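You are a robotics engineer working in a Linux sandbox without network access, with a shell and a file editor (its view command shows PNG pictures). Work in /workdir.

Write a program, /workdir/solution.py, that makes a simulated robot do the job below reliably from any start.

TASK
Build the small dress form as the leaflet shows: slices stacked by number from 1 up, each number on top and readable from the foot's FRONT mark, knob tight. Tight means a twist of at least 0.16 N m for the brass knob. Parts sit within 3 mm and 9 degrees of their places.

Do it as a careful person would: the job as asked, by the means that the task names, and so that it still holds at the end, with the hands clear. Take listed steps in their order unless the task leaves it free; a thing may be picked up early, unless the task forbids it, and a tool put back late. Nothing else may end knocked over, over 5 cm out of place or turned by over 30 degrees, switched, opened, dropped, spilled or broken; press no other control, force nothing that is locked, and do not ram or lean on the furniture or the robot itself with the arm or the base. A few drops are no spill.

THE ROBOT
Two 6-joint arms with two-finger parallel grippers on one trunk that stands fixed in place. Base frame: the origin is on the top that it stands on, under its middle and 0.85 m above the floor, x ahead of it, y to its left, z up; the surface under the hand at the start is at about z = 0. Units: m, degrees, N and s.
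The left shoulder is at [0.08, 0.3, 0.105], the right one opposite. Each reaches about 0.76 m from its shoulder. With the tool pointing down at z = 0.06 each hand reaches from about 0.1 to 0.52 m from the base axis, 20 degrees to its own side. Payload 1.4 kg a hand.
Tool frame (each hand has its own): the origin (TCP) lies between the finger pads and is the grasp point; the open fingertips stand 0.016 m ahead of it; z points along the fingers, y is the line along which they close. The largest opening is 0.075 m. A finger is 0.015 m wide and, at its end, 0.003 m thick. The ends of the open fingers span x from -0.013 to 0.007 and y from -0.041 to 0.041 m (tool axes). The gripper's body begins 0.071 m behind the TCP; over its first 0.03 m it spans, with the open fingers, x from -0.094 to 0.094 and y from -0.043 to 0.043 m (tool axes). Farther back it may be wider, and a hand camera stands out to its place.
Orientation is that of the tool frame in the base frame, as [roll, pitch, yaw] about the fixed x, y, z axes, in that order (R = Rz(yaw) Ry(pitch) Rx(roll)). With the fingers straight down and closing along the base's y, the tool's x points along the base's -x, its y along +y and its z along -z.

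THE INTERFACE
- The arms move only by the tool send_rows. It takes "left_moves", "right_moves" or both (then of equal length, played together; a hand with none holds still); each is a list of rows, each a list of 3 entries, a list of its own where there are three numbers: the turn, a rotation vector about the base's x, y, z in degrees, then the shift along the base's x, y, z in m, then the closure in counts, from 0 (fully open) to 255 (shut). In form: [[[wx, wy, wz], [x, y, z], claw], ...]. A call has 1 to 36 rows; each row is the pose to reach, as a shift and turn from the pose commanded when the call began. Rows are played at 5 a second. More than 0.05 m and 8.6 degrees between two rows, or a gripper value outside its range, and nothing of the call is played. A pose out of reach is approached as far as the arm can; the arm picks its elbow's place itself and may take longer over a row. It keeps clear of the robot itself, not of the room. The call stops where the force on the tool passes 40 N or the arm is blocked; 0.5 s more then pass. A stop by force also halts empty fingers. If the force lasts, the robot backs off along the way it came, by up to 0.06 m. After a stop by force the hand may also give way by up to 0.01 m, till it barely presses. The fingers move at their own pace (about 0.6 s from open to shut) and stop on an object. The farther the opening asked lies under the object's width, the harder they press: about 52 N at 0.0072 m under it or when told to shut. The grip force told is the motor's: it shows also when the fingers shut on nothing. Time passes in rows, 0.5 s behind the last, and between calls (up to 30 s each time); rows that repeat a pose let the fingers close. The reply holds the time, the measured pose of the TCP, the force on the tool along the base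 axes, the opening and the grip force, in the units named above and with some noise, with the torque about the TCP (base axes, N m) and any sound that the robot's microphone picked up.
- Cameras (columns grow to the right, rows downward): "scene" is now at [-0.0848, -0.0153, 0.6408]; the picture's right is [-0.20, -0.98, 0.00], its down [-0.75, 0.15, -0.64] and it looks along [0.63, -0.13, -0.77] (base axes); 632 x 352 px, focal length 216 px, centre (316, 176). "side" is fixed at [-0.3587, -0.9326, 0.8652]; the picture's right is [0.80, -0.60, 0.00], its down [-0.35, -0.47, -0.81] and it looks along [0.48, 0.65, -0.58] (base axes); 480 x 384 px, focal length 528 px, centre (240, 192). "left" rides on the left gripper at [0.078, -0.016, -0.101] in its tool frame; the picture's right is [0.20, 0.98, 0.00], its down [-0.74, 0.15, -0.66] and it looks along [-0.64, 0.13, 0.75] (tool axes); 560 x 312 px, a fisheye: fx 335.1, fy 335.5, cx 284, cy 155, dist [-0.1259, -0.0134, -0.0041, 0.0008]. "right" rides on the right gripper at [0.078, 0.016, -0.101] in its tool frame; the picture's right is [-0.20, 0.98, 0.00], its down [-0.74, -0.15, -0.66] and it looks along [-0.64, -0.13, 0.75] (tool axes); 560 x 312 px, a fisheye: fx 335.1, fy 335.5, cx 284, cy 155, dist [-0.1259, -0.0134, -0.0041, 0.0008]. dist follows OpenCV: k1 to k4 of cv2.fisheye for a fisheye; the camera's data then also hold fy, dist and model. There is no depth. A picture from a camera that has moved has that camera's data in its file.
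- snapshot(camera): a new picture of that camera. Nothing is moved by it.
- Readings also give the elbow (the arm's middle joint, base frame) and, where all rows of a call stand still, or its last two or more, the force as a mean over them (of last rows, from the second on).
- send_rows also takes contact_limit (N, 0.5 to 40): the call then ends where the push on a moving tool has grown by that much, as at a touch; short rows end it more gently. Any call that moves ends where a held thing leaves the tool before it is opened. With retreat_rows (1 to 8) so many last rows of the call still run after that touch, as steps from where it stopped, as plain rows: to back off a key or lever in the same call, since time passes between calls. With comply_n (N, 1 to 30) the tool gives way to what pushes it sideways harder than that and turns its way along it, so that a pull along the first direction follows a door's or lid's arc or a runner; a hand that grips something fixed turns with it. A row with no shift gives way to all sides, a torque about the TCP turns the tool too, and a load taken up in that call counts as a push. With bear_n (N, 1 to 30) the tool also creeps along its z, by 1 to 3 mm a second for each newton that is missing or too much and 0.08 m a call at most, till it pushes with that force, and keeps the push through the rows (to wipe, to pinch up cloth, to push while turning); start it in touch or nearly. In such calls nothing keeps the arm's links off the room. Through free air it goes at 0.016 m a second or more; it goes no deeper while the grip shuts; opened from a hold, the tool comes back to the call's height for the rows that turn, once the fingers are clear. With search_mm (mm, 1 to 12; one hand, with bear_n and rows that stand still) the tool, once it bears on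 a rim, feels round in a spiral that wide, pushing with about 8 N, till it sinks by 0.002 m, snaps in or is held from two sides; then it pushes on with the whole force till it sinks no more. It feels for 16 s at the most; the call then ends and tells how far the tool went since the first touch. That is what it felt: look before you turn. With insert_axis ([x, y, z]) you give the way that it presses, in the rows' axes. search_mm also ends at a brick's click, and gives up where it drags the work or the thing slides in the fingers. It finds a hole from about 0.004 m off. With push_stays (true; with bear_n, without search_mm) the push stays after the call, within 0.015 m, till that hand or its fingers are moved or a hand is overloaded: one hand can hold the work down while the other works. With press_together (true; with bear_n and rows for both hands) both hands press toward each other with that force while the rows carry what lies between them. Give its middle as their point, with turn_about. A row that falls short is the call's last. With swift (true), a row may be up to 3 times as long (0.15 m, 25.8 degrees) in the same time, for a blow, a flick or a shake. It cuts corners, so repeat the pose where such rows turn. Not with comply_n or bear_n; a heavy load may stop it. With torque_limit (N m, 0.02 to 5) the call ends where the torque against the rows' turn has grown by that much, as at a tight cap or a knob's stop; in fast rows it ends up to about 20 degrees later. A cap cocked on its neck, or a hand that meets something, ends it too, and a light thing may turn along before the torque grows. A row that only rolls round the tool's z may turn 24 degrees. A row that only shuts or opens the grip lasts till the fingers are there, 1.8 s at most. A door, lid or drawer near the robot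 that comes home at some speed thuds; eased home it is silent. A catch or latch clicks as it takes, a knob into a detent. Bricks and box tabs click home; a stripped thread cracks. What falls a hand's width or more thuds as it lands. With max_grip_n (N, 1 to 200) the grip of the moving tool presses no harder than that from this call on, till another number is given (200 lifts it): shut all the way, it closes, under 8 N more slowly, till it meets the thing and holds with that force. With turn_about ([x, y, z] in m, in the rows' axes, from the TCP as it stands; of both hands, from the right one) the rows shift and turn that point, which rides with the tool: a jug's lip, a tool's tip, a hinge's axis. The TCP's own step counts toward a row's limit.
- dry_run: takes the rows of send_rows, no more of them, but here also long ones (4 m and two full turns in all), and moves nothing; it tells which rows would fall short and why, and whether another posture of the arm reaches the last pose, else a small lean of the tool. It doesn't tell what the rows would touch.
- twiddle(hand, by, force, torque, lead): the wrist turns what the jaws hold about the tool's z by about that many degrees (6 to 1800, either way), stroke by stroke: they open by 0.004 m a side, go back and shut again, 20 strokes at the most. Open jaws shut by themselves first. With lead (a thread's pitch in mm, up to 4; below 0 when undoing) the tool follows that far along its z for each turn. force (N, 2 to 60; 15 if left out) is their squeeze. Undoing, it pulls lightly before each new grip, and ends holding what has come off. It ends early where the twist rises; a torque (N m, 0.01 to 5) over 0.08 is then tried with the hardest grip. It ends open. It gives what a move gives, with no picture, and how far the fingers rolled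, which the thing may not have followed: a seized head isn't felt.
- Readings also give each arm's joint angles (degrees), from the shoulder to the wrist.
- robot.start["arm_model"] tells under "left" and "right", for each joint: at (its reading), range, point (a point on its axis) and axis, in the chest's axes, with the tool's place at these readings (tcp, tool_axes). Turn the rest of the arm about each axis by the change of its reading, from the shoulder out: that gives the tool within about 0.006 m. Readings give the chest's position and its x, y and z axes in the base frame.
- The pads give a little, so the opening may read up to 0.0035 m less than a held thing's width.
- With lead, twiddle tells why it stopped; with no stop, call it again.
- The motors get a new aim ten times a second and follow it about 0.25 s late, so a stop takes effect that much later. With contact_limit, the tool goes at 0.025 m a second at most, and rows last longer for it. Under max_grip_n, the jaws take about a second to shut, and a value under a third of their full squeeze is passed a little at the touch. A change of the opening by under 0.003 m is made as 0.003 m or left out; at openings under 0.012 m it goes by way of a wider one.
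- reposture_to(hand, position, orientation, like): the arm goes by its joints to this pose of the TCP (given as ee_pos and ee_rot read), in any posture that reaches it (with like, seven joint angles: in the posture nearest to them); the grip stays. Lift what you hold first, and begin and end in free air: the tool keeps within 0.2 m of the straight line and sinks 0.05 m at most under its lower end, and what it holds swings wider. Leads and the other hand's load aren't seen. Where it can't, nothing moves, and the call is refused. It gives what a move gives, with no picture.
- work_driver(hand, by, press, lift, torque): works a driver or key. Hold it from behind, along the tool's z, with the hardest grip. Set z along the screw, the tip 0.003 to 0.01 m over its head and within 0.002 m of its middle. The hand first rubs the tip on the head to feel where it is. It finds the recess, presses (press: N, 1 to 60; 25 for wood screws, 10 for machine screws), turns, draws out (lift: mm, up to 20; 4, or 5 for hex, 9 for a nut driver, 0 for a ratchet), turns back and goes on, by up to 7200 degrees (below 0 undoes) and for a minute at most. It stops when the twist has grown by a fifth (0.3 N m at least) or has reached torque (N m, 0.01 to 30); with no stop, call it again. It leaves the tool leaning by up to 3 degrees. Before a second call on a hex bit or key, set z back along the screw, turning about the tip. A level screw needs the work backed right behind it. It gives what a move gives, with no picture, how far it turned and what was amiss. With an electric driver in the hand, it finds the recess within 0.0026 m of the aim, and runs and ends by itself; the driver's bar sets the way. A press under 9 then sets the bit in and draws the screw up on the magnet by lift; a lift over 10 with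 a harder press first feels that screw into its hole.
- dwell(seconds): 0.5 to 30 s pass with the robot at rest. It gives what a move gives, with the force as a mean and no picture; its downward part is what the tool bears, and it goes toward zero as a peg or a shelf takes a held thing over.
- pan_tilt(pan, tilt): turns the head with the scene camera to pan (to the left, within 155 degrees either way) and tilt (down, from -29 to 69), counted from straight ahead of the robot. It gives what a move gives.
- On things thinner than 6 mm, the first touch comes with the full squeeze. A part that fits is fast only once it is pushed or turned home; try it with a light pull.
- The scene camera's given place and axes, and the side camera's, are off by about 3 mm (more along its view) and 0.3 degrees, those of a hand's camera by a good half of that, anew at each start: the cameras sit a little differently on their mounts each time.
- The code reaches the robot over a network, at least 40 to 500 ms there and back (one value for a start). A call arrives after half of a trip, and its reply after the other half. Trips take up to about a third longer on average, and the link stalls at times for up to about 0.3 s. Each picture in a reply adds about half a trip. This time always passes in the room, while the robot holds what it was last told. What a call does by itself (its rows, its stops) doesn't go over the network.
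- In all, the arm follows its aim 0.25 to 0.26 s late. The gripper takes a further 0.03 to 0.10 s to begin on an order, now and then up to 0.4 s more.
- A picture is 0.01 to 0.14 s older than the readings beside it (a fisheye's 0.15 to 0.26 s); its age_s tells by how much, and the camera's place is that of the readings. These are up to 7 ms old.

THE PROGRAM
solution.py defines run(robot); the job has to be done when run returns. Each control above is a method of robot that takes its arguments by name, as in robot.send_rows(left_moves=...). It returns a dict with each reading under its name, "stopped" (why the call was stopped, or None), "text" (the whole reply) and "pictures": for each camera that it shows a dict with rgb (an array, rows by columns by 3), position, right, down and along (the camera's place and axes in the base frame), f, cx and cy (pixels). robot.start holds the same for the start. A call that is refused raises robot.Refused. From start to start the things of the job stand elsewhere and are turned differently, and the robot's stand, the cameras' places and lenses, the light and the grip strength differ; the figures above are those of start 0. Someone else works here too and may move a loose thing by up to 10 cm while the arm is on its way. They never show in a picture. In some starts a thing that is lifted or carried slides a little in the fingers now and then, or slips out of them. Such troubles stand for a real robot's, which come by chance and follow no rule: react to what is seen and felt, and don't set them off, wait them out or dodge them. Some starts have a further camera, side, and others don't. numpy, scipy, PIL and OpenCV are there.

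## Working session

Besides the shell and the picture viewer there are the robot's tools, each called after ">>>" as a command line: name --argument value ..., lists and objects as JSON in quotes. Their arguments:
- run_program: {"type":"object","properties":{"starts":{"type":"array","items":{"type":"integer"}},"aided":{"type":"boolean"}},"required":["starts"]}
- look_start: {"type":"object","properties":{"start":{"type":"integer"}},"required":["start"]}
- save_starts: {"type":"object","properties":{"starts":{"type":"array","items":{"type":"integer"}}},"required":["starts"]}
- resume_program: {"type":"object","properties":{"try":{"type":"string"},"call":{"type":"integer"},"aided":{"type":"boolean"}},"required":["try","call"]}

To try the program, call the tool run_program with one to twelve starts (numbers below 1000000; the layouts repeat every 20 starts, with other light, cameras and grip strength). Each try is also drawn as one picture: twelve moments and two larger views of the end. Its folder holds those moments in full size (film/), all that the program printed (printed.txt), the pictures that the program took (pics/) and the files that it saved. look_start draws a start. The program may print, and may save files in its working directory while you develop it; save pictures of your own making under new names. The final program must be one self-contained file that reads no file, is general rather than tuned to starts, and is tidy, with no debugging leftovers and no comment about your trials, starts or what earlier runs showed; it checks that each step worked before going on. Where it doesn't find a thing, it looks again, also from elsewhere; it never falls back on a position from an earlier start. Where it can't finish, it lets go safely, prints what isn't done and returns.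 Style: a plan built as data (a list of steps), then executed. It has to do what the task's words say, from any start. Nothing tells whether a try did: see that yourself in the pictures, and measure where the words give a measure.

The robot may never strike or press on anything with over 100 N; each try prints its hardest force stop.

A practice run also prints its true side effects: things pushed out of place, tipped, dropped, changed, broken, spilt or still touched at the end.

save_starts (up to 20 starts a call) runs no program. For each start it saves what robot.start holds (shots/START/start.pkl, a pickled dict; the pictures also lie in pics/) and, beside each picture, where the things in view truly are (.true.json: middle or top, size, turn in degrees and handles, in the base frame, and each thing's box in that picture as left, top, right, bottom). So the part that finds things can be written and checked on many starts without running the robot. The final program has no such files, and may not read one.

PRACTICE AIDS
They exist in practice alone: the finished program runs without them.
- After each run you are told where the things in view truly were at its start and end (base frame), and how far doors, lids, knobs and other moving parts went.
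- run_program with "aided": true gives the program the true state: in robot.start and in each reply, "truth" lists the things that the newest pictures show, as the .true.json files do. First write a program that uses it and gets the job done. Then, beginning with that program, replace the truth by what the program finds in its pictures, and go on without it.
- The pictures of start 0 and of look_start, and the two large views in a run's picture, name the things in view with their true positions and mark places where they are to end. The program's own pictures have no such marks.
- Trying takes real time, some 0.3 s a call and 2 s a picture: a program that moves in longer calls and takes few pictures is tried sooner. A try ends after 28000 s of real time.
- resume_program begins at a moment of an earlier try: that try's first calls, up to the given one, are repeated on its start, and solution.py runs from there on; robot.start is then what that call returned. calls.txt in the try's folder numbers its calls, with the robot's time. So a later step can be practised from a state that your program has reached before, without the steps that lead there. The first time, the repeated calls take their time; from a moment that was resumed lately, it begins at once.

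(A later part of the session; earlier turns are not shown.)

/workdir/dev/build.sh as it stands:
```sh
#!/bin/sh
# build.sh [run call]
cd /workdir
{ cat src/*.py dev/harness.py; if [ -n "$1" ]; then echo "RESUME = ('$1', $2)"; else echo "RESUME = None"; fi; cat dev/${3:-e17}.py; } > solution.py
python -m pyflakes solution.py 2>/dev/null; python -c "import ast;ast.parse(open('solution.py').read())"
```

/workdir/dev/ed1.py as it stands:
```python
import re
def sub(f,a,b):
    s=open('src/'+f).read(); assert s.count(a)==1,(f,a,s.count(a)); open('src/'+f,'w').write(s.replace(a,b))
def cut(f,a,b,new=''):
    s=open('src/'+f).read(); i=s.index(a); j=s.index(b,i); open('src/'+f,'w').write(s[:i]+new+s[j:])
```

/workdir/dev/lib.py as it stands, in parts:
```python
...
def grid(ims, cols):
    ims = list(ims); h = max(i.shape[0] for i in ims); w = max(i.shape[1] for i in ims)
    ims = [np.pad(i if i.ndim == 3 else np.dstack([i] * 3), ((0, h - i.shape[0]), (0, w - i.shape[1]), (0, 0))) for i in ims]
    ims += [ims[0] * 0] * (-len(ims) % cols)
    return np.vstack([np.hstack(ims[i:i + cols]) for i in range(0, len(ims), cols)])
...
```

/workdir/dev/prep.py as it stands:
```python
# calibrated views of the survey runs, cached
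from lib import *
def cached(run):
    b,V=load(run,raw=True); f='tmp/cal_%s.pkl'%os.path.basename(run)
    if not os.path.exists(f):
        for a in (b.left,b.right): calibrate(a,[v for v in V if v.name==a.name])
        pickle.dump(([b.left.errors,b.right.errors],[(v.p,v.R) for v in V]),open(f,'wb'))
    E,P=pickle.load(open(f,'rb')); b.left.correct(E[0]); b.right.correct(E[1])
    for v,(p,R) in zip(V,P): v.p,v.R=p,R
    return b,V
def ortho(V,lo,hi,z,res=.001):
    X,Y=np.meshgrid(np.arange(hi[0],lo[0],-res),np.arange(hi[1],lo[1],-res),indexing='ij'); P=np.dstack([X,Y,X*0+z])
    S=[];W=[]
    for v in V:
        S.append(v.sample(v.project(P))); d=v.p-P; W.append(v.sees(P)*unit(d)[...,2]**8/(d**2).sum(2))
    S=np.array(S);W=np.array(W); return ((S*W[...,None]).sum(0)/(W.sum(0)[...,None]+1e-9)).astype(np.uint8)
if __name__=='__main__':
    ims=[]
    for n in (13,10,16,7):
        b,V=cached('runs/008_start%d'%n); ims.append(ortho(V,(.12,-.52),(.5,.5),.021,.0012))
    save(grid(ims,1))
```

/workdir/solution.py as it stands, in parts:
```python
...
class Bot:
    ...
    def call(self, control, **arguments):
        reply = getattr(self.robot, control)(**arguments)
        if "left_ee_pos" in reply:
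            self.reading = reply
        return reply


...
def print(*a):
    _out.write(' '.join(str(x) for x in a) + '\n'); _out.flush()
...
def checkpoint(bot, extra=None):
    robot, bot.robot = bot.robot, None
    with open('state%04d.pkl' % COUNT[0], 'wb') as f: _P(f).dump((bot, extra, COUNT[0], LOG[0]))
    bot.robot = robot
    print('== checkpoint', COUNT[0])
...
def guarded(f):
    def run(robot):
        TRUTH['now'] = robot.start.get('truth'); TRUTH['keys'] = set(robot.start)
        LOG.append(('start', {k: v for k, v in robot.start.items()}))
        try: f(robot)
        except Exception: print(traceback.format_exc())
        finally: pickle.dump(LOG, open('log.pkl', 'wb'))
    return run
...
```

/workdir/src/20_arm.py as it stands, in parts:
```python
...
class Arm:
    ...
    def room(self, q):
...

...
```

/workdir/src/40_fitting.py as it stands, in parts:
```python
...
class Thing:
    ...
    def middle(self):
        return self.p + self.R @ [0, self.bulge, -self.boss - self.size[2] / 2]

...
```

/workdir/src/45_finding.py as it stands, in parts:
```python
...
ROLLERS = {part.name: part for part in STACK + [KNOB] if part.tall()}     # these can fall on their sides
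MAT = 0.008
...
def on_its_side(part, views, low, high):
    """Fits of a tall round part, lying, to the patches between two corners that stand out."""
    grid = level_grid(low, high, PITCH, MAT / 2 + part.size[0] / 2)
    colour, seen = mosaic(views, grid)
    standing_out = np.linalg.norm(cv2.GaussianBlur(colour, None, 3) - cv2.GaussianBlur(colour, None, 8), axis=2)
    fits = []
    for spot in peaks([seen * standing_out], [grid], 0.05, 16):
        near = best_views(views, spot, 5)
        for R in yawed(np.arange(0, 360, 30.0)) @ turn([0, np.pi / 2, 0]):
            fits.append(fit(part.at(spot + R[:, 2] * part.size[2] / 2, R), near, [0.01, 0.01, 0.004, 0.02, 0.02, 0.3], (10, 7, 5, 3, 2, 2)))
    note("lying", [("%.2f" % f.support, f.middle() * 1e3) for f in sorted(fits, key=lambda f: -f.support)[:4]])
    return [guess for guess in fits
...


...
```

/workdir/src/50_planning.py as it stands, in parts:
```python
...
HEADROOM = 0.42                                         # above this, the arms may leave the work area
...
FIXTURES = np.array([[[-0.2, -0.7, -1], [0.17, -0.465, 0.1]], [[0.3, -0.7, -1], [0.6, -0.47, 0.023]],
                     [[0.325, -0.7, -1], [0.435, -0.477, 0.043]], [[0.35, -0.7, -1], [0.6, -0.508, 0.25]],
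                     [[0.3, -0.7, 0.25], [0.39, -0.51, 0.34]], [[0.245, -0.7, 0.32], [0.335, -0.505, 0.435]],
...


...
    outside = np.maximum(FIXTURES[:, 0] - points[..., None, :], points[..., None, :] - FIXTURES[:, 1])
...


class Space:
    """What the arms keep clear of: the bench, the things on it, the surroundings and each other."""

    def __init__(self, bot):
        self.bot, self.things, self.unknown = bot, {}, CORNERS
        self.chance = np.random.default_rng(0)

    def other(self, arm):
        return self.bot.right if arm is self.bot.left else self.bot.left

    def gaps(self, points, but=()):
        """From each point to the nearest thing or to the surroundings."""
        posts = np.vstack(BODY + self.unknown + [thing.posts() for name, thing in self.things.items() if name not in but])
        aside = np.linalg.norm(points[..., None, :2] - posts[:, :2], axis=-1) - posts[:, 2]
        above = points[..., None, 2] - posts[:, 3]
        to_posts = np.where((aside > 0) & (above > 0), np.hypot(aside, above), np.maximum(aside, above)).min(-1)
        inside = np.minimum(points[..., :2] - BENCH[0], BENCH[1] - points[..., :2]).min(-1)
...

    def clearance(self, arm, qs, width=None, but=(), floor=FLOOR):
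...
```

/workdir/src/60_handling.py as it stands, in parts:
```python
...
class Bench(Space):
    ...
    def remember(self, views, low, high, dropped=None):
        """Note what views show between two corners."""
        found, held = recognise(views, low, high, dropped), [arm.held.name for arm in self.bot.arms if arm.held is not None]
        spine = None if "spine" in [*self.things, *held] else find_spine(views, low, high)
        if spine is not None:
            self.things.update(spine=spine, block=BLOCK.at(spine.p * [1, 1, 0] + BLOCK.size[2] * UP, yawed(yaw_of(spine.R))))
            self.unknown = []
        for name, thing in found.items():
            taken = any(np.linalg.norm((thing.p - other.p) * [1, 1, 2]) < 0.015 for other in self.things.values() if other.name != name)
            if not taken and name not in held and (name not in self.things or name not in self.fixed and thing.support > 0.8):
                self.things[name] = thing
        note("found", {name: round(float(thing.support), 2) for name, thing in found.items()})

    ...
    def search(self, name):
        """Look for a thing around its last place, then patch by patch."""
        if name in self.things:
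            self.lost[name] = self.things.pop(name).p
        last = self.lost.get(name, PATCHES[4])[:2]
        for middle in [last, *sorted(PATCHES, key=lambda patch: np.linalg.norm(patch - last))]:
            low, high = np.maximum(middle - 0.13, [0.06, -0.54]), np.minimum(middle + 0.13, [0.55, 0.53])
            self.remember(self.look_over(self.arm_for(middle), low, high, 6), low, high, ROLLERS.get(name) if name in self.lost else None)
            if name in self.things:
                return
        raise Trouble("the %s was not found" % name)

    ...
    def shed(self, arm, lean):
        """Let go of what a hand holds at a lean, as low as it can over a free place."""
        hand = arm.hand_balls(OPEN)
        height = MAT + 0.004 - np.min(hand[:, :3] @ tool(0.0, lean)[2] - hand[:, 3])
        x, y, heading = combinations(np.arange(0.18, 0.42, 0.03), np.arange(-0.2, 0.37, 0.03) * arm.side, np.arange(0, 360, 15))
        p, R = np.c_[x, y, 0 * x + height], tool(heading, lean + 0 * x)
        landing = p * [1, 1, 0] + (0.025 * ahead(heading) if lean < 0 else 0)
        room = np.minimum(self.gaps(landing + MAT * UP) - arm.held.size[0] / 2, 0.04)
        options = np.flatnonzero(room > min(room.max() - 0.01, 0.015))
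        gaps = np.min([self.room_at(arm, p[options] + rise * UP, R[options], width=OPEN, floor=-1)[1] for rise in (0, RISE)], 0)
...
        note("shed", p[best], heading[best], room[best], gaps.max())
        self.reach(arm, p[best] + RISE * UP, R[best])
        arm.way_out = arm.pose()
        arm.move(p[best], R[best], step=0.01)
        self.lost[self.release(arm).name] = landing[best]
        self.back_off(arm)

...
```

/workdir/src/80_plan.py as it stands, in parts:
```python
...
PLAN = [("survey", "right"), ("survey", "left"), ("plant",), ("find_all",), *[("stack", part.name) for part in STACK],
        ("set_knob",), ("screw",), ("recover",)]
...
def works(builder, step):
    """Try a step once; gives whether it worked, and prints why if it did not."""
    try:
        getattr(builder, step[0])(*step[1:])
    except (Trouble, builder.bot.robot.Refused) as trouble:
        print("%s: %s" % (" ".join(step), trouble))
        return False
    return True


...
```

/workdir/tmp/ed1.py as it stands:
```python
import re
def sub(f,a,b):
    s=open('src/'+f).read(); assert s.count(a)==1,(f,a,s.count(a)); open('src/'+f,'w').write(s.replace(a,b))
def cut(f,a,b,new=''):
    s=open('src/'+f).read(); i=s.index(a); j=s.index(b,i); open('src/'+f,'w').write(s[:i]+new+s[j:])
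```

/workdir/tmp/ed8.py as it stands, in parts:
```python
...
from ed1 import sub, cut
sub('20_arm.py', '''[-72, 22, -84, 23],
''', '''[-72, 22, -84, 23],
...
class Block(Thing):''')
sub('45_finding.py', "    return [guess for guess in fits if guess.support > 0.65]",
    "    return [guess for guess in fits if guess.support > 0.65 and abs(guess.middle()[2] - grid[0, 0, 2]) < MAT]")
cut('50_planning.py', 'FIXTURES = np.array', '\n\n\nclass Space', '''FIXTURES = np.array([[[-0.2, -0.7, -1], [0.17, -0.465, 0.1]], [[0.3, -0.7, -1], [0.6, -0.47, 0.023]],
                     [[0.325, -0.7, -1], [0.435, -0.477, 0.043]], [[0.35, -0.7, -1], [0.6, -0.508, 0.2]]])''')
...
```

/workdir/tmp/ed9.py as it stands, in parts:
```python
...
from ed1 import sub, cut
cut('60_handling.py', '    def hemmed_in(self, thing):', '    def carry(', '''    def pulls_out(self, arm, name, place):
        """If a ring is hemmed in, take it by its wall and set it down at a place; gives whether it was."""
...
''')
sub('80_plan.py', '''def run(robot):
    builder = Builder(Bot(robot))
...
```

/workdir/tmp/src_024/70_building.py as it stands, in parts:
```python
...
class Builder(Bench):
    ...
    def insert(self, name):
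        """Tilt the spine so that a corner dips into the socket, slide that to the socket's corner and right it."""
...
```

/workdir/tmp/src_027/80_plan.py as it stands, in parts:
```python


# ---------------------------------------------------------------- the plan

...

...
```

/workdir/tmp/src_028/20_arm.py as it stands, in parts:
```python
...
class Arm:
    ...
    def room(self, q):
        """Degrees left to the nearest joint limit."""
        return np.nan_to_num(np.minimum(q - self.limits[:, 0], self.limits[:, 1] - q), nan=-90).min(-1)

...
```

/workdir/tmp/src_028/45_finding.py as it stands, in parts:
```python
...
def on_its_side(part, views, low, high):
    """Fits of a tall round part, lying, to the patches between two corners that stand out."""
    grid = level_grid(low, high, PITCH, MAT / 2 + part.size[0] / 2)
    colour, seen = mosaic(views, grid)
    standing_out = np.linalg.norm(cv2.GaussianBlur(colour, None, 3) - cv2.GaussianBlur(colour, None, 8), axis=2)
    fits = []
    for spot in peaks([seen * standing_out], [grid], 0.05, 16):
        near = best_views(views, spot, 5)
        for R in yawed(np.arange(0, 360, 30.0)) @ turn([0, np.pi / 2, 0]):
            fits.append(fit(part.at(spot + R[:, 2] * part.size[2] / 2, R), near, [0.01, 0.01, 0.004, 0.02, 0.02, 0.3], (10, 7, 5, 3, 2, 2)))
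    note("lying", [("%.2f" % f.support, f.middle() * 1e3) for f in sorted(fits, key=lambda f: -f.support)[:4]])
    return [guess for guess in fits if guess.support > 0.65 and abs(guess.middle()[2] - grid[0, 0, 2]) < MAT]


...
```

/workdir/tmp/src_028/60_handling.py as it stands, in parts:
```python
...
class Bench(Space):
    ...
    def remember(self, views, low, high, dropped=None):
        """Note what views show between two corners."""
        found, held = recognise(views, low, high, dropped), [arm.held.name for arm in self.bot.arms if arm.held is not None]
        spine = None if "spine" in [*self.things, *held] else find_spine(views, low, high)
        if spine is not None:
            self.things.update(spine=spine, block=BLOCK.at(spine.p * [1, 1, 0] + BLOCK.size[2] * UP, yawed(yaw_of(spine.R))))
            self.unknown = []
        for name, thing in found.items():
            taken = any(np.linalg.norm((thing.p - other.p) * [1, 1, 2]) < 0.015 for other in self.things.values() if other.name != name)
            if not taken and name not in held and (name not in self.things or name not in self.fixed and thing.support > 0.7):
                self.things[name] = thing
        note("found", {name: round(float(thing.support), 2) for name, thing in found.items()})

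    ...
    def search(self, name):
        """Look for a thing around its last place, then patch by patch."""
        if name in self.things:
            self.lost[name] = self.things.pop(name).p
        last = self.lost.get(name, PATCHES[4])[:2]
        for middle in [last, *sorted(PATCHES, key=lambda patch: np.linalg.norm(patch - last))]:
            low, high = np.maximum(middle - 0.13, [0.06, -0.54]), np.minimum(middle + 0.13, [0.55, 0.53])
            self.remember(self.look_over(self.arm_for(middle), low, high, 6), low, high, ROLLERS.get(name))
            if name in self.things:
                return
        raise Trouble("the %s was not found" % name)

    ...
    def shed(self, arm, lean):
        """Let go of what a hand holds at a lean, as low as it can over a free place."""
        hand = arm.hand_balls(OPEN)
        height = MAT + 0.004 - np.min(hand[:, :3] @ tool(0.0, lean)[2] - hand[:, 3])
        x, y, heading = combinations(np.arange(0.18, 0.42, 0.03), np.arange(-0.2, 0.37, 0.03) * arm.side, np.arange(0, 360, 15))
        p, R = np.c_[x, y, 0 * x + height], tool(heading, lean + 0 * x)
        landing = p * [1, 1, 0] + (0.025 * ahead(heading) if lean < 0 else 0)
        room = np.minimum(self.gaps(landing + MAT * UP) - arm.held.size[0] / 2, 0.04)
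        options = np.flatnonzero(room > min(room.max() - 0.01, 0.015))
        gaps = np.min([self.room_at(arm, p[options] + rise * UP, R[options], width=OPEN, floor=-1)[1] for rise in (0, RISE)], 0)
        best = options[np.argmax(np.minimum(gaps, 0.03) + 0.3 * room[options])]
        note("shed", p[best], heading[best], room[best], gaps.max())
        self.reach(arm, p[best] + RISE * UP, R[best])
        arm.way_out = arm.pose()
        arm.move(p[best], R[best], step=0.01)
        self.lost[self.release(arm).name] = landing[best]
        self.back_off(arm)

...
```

View /workdir/tmp/m0.png

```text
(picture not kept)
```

```bash
cd /workdir; cat > /tmp/p.py <<'E'
import sys; sys.path.insert(0,'dev')
from ed1 import *
sub('50_planning.py','[[0.49, -0.35, -1], [0.6, -0.245, 0.028]]','[[0.488, -0.363, -1], [0.6, -0.252, 0.028]]')
sub('50_planning.py','''        outside = np.maximum(FIXTURES[:, 0] - points[..., None, :], points[..., None, :] - FIXTURES[:, 1])
        to_fixtures = (np.linalg.norm(np.maximum(outside, 0), axis=-1) + np.minimum(outside.max(-1), 0)).min(-1)
        return np.min([to_posts, to_fixtures, np.maximum(inside, points[..., 2] - HEADROOM)], 0)
''','''        return np.min([to_posts, to_fixtures(points), np.maximum(inside, points[..., 2] - HEADROOM)], 0)
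''')
sub('50_planning.py','''

class Space:''','''

def to_fixtures(points):
    """From each point to the nearest fixture; negative inside one."""
    outside = np.maximum(FIXTURES[:, 0] - points[..., None, :], points[..., None, :] - FIXTURES[:, 1])
    return (np.linalg.norm(np.maximum(outside, 0), axis=-1) + np.minimum(outside.max(-1), 0)).min(-1)


class Space:''')
sub('45_finding.py','''    return [guess for guess in fits if guess.support > 0.65 and abs(guess.middle()[2] - grid[0, 0, 2]) < MAT]''',
'''    return [guess for guess in fits
            if guess.support > 0.65 and abs(guess.middle()[2] - grid[0, 0, 2]) < MAT and to_fixtures(guess.middle()) > 0.01]''')
sub('60_handling.py','low, high, ROLLERS.get(name))','low, high, ROLLERS.get(name) if name in self.lost else None)')
sub('60_handling.py','thing.support > 0.7):','thing.support > 0.8):')
sub('60_handling.py','best = options[np.argmax(np.minimum(gaps, 0.03) + 0.3 * room[options])]','best = options[np.argmax(np.minimum(gaps, 0.03) + 0.3 * room[options] + 0.002 * self.chance.random(len(options)))]')
sub('20_arm.py','''        """Degrees left to the nearest joint limit."""
        return np.nan_to_num(np.minimum(q - self.limits[:, 0], self.limits[:, 1] - q), nan=-90).min(-1)''',
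'''        """Degrees left to the nearest joint limit, or until the hand folds onto the arm's base."""
        unfolded = np.maximum(195 - q[..., 2] - q[..., 3], 137 - q[..., 4])
        return np.nan_to_num(np.minimum(np.minimum(q - self.limits[:, 0], self.limits[:, 1] - q).min(-1), unfolded), nan=-90)''')
E
python /tmp/p.py; grep -n "FIXTURES = " -A4 src/50_planning.py; cat dev/fake.py
```

```text
14:FIXTURES = np.array([[[-0.2, -0.7, -1], [0.17, -0.465, 0.1]], [[0.3, -0.7, -1], [0.6, -0.47, 0.023]],
15-                     [[0.325, -0.7, -1], [0.435, -0.477, 0.043]], [[0.35, -0.7, -1], [0.6, -0.508, 0.25]],
16-                     [[0.3, -0.7, 0.25], [0.39, -0.51, 0.34]], [[0.245, -0.7, 0.32], [0.335, -0.505, 0.435]],
17-                     [[0.488, -0.363, -1], [0.6, -0.252, 0.028]]])
18-
# kinematic dry run of the plan on surveyed layouts
import prep, lib, time, traceback
from prep import *
def things_of(run):
    f='tmp/things_%s.pkl'%run
    b,V=cached('runs/'+run)
    if not os.path.exists(f):
        F=recognise([v for v in V if v.name=='left'],*SIDES['left']); F.update(recognise([v for v in V if v.name=='right'],*SIDES['right']))
        pickle.dump({k:(t.p,t.R) for k,t in F.items()},open(f,'wb'))
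    D=pickle.load(open(f,'rb')); T={t.name:t.at(*D[t.name]) for t in [FOOT,KNOB]+STACK if t.name in D}
    tr=V[-1].truth[1]; T['spine']=SPINE.at(np.r_[tr['centre'][:2],.261],yawed(tr['yaw'])); T['block']=BLOCK.at(np.r_[tr['centre'][:2],.048],yawed(tr['yaw']))
    if 'column' not in T:
        R=turn(np.radians([0,26,0]))@yawed(25.); T['column']=STACK[0].at(V[-1].truth[2]['centre']+.015*R[:,2],R)
    return b,T
ROWS=[0]; LOW=[1]
def send(self,commands,**k): self.command=commands[-1]; ROWS[0]+=len(commands)+4; return True
def grip(self,width,rows=3,**k):
    ROWS[0]+=7; self._w=width if width else self._want-.001; return self._w
def ffit(thing,views,spread,reaches=()):
    t=thing.changed(np.zeros(6)); t.support=.9; return t
_g=Bench.grip
def bgrip(self,arm,t): arm._want=t.size[1]; _g(self,arm,t)
def flower(s,pose,levels,lag):
    l=0 if levels[0]==-.004 else levels[-1]+(.01 if lag>.01 else .002); s.move(*pose(l)); return l
N=[0]
_res=Builder.resists
def resists(s,*a): s.hand._want=.029; N[0]+=1; return _res(s,*a)
_follow=Arm.follow
def follow(s,aims,settle=False,**k):
    if k and N[0]>=28: _follow(s,aims[:5]); s.bot.reading['stopped']='torque'; raise Trouble('x')
    _follow(s,aims,settle)
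FLIP=set(os.environ.get('FLIP','').split(','))
def lettering(t,v):
    return 0. if t.name in FLIP else .1
_shed=Bench.shed
def shed(s,arm,lean):
    t=arm.held; t0=time.time(); _shed(s,arm,lean); FLIP.discard(t.name); print('   shed took',time.time()-t0)
    if t.name!='spine': s.things[t.name]=lib.PARTS[t.name].at(s.lost[t.name]+.02*UP,yawed(33.))
def fsearch(s,n):
    t=s.things[n]; s.things[n]=lib.PARTS[n].at(t.p,t.R)
def patch():
    Bench.search=fsearch
    Arm.send=send; Arm.grip=grip; Arm.joints=lambda s:s.aim; Arm.width=lambda s:getattr(s,'_w',.075); Bench.grip=bgrip; Builder.resists=resists; Arm.follow=follow; Bench.shed=shed
    lib.fit=ffit; lib.locate=lambda t,v,s,*a,**k:ffit(t,v,s); Arm.lower=flower; Arm.look=lambda s:(lambda v:(setattr(v,'p',s.camera(s.aim,s.errors)[0]),v)[1])(copy.copy(s.eye)); lib.readable=lambda t,v:t; lib.lettering=lettering
    lib.note=lambda *a,**k: print('   ',*a) if a[0] in SHOW and (a[0]!='carry' or not os.environ.get('Q') or float(a[3].split()[1])<2) else None
SHOW=("pull out","stand up",'carry','stuck','steady','shed')
if __name__=='__main__':
    L=[(run,)+things_of(run) for run in sys.argv[1:]]; patch()
    for run,b,T in L:
        B=Builder(b); B.things=T; B.unknown=[]; t=time.time(); ROWS[0]=0; N[0]=0; print(run); FLIP.update(os.environ.get('FLIP','').split(','))
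        try:
            for step in PLAN[2:]: getattr(B,step[0])(*step[1:])
        except Exception: print(step,traceback.format_exc())
        print('  cpu',time.time()-t,'sim',ROWS[0]/5)
```

```bash
cd /workdir; (Q=1 FLIP="slice 5,slice 12,slice 1" python dev/fake.py 017_start107 017_start104 017_start102 > tmp/f1.txt 2>&1 &) ; Q=1 python dev/fake.py 017_start116 017_start111 017_start118 > tmp/f2.txt 2>&1; sleep 20; cut -c1-200 tmp/f1.txt tmp/f2.txt
```

```text
Traceback (most recent call last):
  File "/workdir/dev/fake.py", line 48, in <module>
    L=[(run,)+things_of(run) for run in sys.argv[1:]]; patch()
              ~~~~~~~~~^^^^^
  File "/workdir/dev/fake.py", line 6, in things_of
    b,V=cached('runs/'+run)
        ~~~~~~^^^^^^^^^^^^^
  File "/workdir/dev/prep.py", line 6, in cached
    for a in (b.left,b.right): calibrate(a,[v for v in V if v.name==a.name])
                               ~~~~~~~~~^^^^^^^^^^^^^^^^^^^^^^^^^^^^^^^^^^^^
  File "/workdir/src/30_calibration.py", line 58, in calibrate
    seen, track, ray = feature_tracks(views)
                       ~~~~~~~~~~~~~~^^^^^^^
  File "/workdir/src/30_calibration.py", line 30, in feature_tracks
    links = np.vstack(links)
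ValueError: need at least one array to concatenate
017_start116
    pull out column plain 0.0 [-31.2, 8.0, -41.0, -2.7] -77.8153822607465
    carry slice 2 right merit -5.3 heading -90 lean 33 roll -0 to yaw 61
    carry slice 2 left merit -1.0 heading -119 lean 15 roll 0 to yaw -149
    carry slice 5 right merit -9.5 heading 0 lean -28 roll 0 to yaw -29
    carry slice 5 right merit 0.2 heading -29 lean -0 roll 0 to yaw -44
    carry slice 12 left merit 0.2 heading -20 lean -15 roll 1 to yaw -119
    carry neck right merit -2.2 heading -108 lean -17 roll -3 to yaw -74
    steady [-0.74  2.68  5.29  6.74  5.29  3.68  0.3 ]
  cpu 107.14042568206787 sim 2593.4
017_start111
    pull out neck plain -1.9 [-6.8, 3.9, -27.7, -5.9] -91.70925705950981
    steady [-0.61  2.81  5.37  6.79  5.33  3.68  0.3 ]
  cpu 81.592116355896 sim 2314.8
017_start118
    carry slice 10 left merit -1.0 heading 2 lean 15 roll -0 to yaw -148
    steady [-0.74  2.68  5.29  6.74  5.29  3.68  0.3 ]
  cpu 94.78815603256226 sim 2328.2
```

```bash
cd /workdir; ls tmp/things_* ; (Q=1 FLIP="slice 5,slice 12,slice 1" python dev/fake.py 017_start107 > tmp/f1.txt 2>&1 &) ; Q=1 FLIP="slice 2,slice 9,slice 13" python dev/fake.py 017_start109 > tmp/f2.txt 2>&1; sleep 20; cut -c1-200 tmp/f1.txt tmp/f2.txt
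```

```text
tmp/things_017_start103.pkl
tmp/things_017_start104.pkl
tmp/things_017_start107.pkl
tmp/things_017_start109.pkl
tmp/things_017_start111.pkl
tmp/things_017_start116.pkl
tmp/things_017_start118.pkl
017_start109
    carry slice 2 right merit -4.7 heading -87 lean 32 roll -0 to yaw 135
    carry slice 2 left merit -1.0 heading -45 lean 15 roll 0 to yaw -150
    shed [ 0.39 -0.28  0.07] 240.0 0.019898897064389007 0.004025366537571046
   shed took 2.356081247329712
    carry slice 2 right merit -0.4 heading 33 lean -0 roll 0 to yaw -30
    shed [0.33 0.11 0.07] 165.0 0.02355497568436455 0.023490753796808726
   shed took 4.459160327911377
    carry slice 13 left merit -1.0 heading 1 lean 15 roll 0 to yaw -150
    shed [ 0.36 -0.34  0.07] 105.0 0.04 0.049556769032181286
   shed took 1.7483406066894531
    carry slice 13 right merit -0.4 heading 33 lean -0 roll 0 to yaw -30
    steady [-0.69  2.74  5.32  6.76  5.31  3.68  0.31]
  cpu 135.2307529449463 sim 2759.8
```

```bash
cd /workdir; sleep 45; cut -c1-200 tmp/f1.txt; cat dev/e21.py; cat dev/x4.py
```

```text
017_start107
    pull out column plain -4.2 [-6.7, 6.1, -29.4, 6.6] -66.27724878182715
    shed [ 0.39 -0.1   0.07] 270.0 0.04 0.005356608519402534
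   shed took 0.8512651920318604
    carry slice 1 right merit 0.2 heading 33 lean -0 roll 0 to yaw -42
    carry slice 2 right merit -4.8 heading -90 lean 33 roll 0 to yaw 48
    shed [ 0.36 -0.31  0.07] 225.0 0.024429070858739764 0.013655281372494828
   shed took 5.574904203414917
    carry slice 5 right merit -0.4 heading 33 lean -0 roll 0 to yaw -27
    shed [ 0.33 -0.34  0.07] 120.0 0.0375552994669318 0.044204822885675725
   shed took 0.8809313774108887
    carry slice 12 right merit -1.0 heading 33 lean 15 roll 0 to yaw -27
    steady [-0.74  2.68  5.29  6.74  5.29  3.68  0.3 ]
  cpu 159.53788018226624 sim 2780.4
_stroke = Builder.stroke
def _stroked(self):
    y0 = TRUTH.setdefault('yaw0', TRUTH['now'][0]['yaw'] if TRUTH['now'] else 0); r = _stroke(self); TRUTH['n'] = TRUTH.get('n', 0) + 1
    if TRUTH['now'] and (r or TRUTH['n'] % 3 == 1):
        self.bot.call('snapshot', camera='scene'); y = truth(0)[1]; truth(1)
        if TRUTH['n'] == 1: TRUTH['yaw0'] = y
        elif abs(wrap(y - y0)) > 20: raise RuntimeError('foot turned')
    return r
Builder.stroke = _stroked
def steps(b, B, first):
    for i, step in list(enumerate(PLAN))[first:]:
        for attempt in range(4):
            print('STEP', i, step, b.reading['time'])
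            try:
                getattr(B, step[0])(*step[1:]); break
            except Trouble as trouble:
                print('TROUBLE #%d' % COUNT[0], trouble); b.call('snapshot', camera='scene'); checkpoint(b, (B, i))
                for again in range(3):
                    try: B.recover(); break
                    except Trouble as trouble: print('TROUBLE in recover #%d' % COUNT[0], trouble)
        else:
            return print('GAVE UP')
        checkpoint(b, (B, i + 1))
    b.call('snapshot', camera='scene')
    print('DONE', b.reading['time'])
def experiment(robot):
    b, (B, i) = restore(robot, '024_start102', 1253)
    b.arms = b.left, b.right; B.lost = {}; B.offsets = [np.zeros(3)]; arm = B.hand
    B.release(arm); B.things['knob'] = KNOB.at(B.stacked[-1].p + (KNOB.size[2] + 0.004) * UP, np.eye(3)); B.fixed.add('knob')
    B.withdraw(); B.park(b.left); B.close_in()
    def look():
        b.call('snapshot', camera='scene'); truth(1); return truth(0)[1]
    def rep(*a): note(*a, 'swing %.1f' % B.swing(), b.reading['right_moment'], b.reading['right_force'], b.reading['right_gripper_width'], b.reading['right_grasp_force'])
    def probe(torques, times, most=99, tw=0):
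        for T in torques:
            for _ in range(times):
                if B.swing() < -STROKE: return tw
                tw = -arm.wring(-T); rep('wring', T, 'twist %.2f' % tw)
            if abs(look() - y0) > most: break
        return tw
    y0 = look(); seated = False
    for n in range(45):
        B.pinch()
        for _ in range(5):
            try:
                arm.follow(B.arc(B.swing(), -STROKE, 3.), torque_limit=.1); rep('stroke', n)
                seated = abs(look() - y0) > 3 or B.swing() > 2.5 - STROKE
                break
            except Trouble:
                rep('stopped', n)
                seated = probe([.2], 3) > .12 or abs(look() - y0) > 3
                if seated or B.swing() < 6 - STROKE: break
        B.let_go(); arm.follow(B.arc(B.swing(), 0., 8.), settle=True)
        if seated: break
    B.pinch(); y0 = look(); probe([.15, .2, .25, .3, .4], 4, 8); B.let_go(); B.withdraw()
    B.relook(arm, 'foot', B.heading() - 45) if False else None
    B.steady(); B.close_in(); B.pinch(); y0 = look(); probe([.2, .3, .4, .5], 5, 10); B.let_go()
    for N in (8, 15):
        arm.follow(B.arc(B.swing(), 0., 8.), settle=True); arm.grip(0, rows=8, max_grip_n=N); rep('grip', N); probe([.2, .3, .4, .5], 3, 10); B.let_go()
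    arm.grip(KNOB.gape(), max_grip_n=200); B.withdraw(); B.back_off(b.left)
    try: B.straighten()
    except Trouble as t: print('TROUBLE', t); B.recover()
    look()
    B.steady(); B.close_in(); B.pinch(); y0 = look(); probe([.7, 1., 1.3], 3, 10); B.let_go(); B.withdraw(); B.back_off(b.left); B.recover(); look()
    print('DONE')
@guarded
def run(robot):
    if robot.start['time'] > 100: return experiment(robot)
    b = Bot(robot); steps(b, Builder(b), 0)
# true offsets (mm) of the stacked parts from the foot at the end of chosen steps
from lib import *
for run in sys.argv[1:]:
    txt=open('runs/%s/out.txt'%run).read().split('\n'); L=pickle.load(open('runs/%s/log.pkl'%run,'rb')); TR=[(e[1],e[3]['truth']) for e in L if e[0]=='call' and 'truth' in e[3]]
    cps=[(txt[i+1][:26],int(l.split()[-1])) for i,l in enumerate(txt) if l.startswith('== checkpoint') and txt[i+1][:7] in('STEP 21','STEP 22','STEP 23')]+[('end',TR[-1][0])]
    for tag,c in cps:
        T=[t for n,t in TR if n<=c+1][-1]; f=T[0]
        print(run[-3:],tag[:8],c,'foot',f['centre'][:2],f['yaw'],' '.join('%d,%d'%tuple(np.round((np.array(t['centre'])-f['centre'])[:2]*1e3)) for t in T[1:]),'| yaw',[int(wrap(t['yaw']-f['yaw'],90)) for t in T[1::4]])
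```

```bash
cd /workdir; cat > dev/e29.py <<'E'


_works, _run = works, run
def works(builder, step):
    b = builder.bot; i = PLAN.index(step) if step in PLAN else -1
    print('STEP', i, step, b.reading['time'], '#%d' % COUNT[0], 'cpu %.0f' % time.process_time())
    ok = _works(builder, step)
    if not ok: print('TROUBLE #%d' % COUNT[0], step)
    if not ok or step[0] in ('plant', 'set_knob', 'screw') or step[-1] == 'cap' or step == ('recover',): b.call('snapshot', camera='scene')
    checkpoint(b, (builder, i + ok))
    return ok
run = guarded(_run)
E
python - <<'E'
import sys; sys.path.insert(0,'dev')
from ed1 import *
sub('80_plan.py','except (Trouble, builder.bot.robot.Refused) as trouble:','except (Trouble, ValueError, builder.bot.robot.Refused) as trouble:')
E
dev/build.sh "" "" e29; cp -r src tmp/src_029; grep -c . solution.py
```

```text
1583
```

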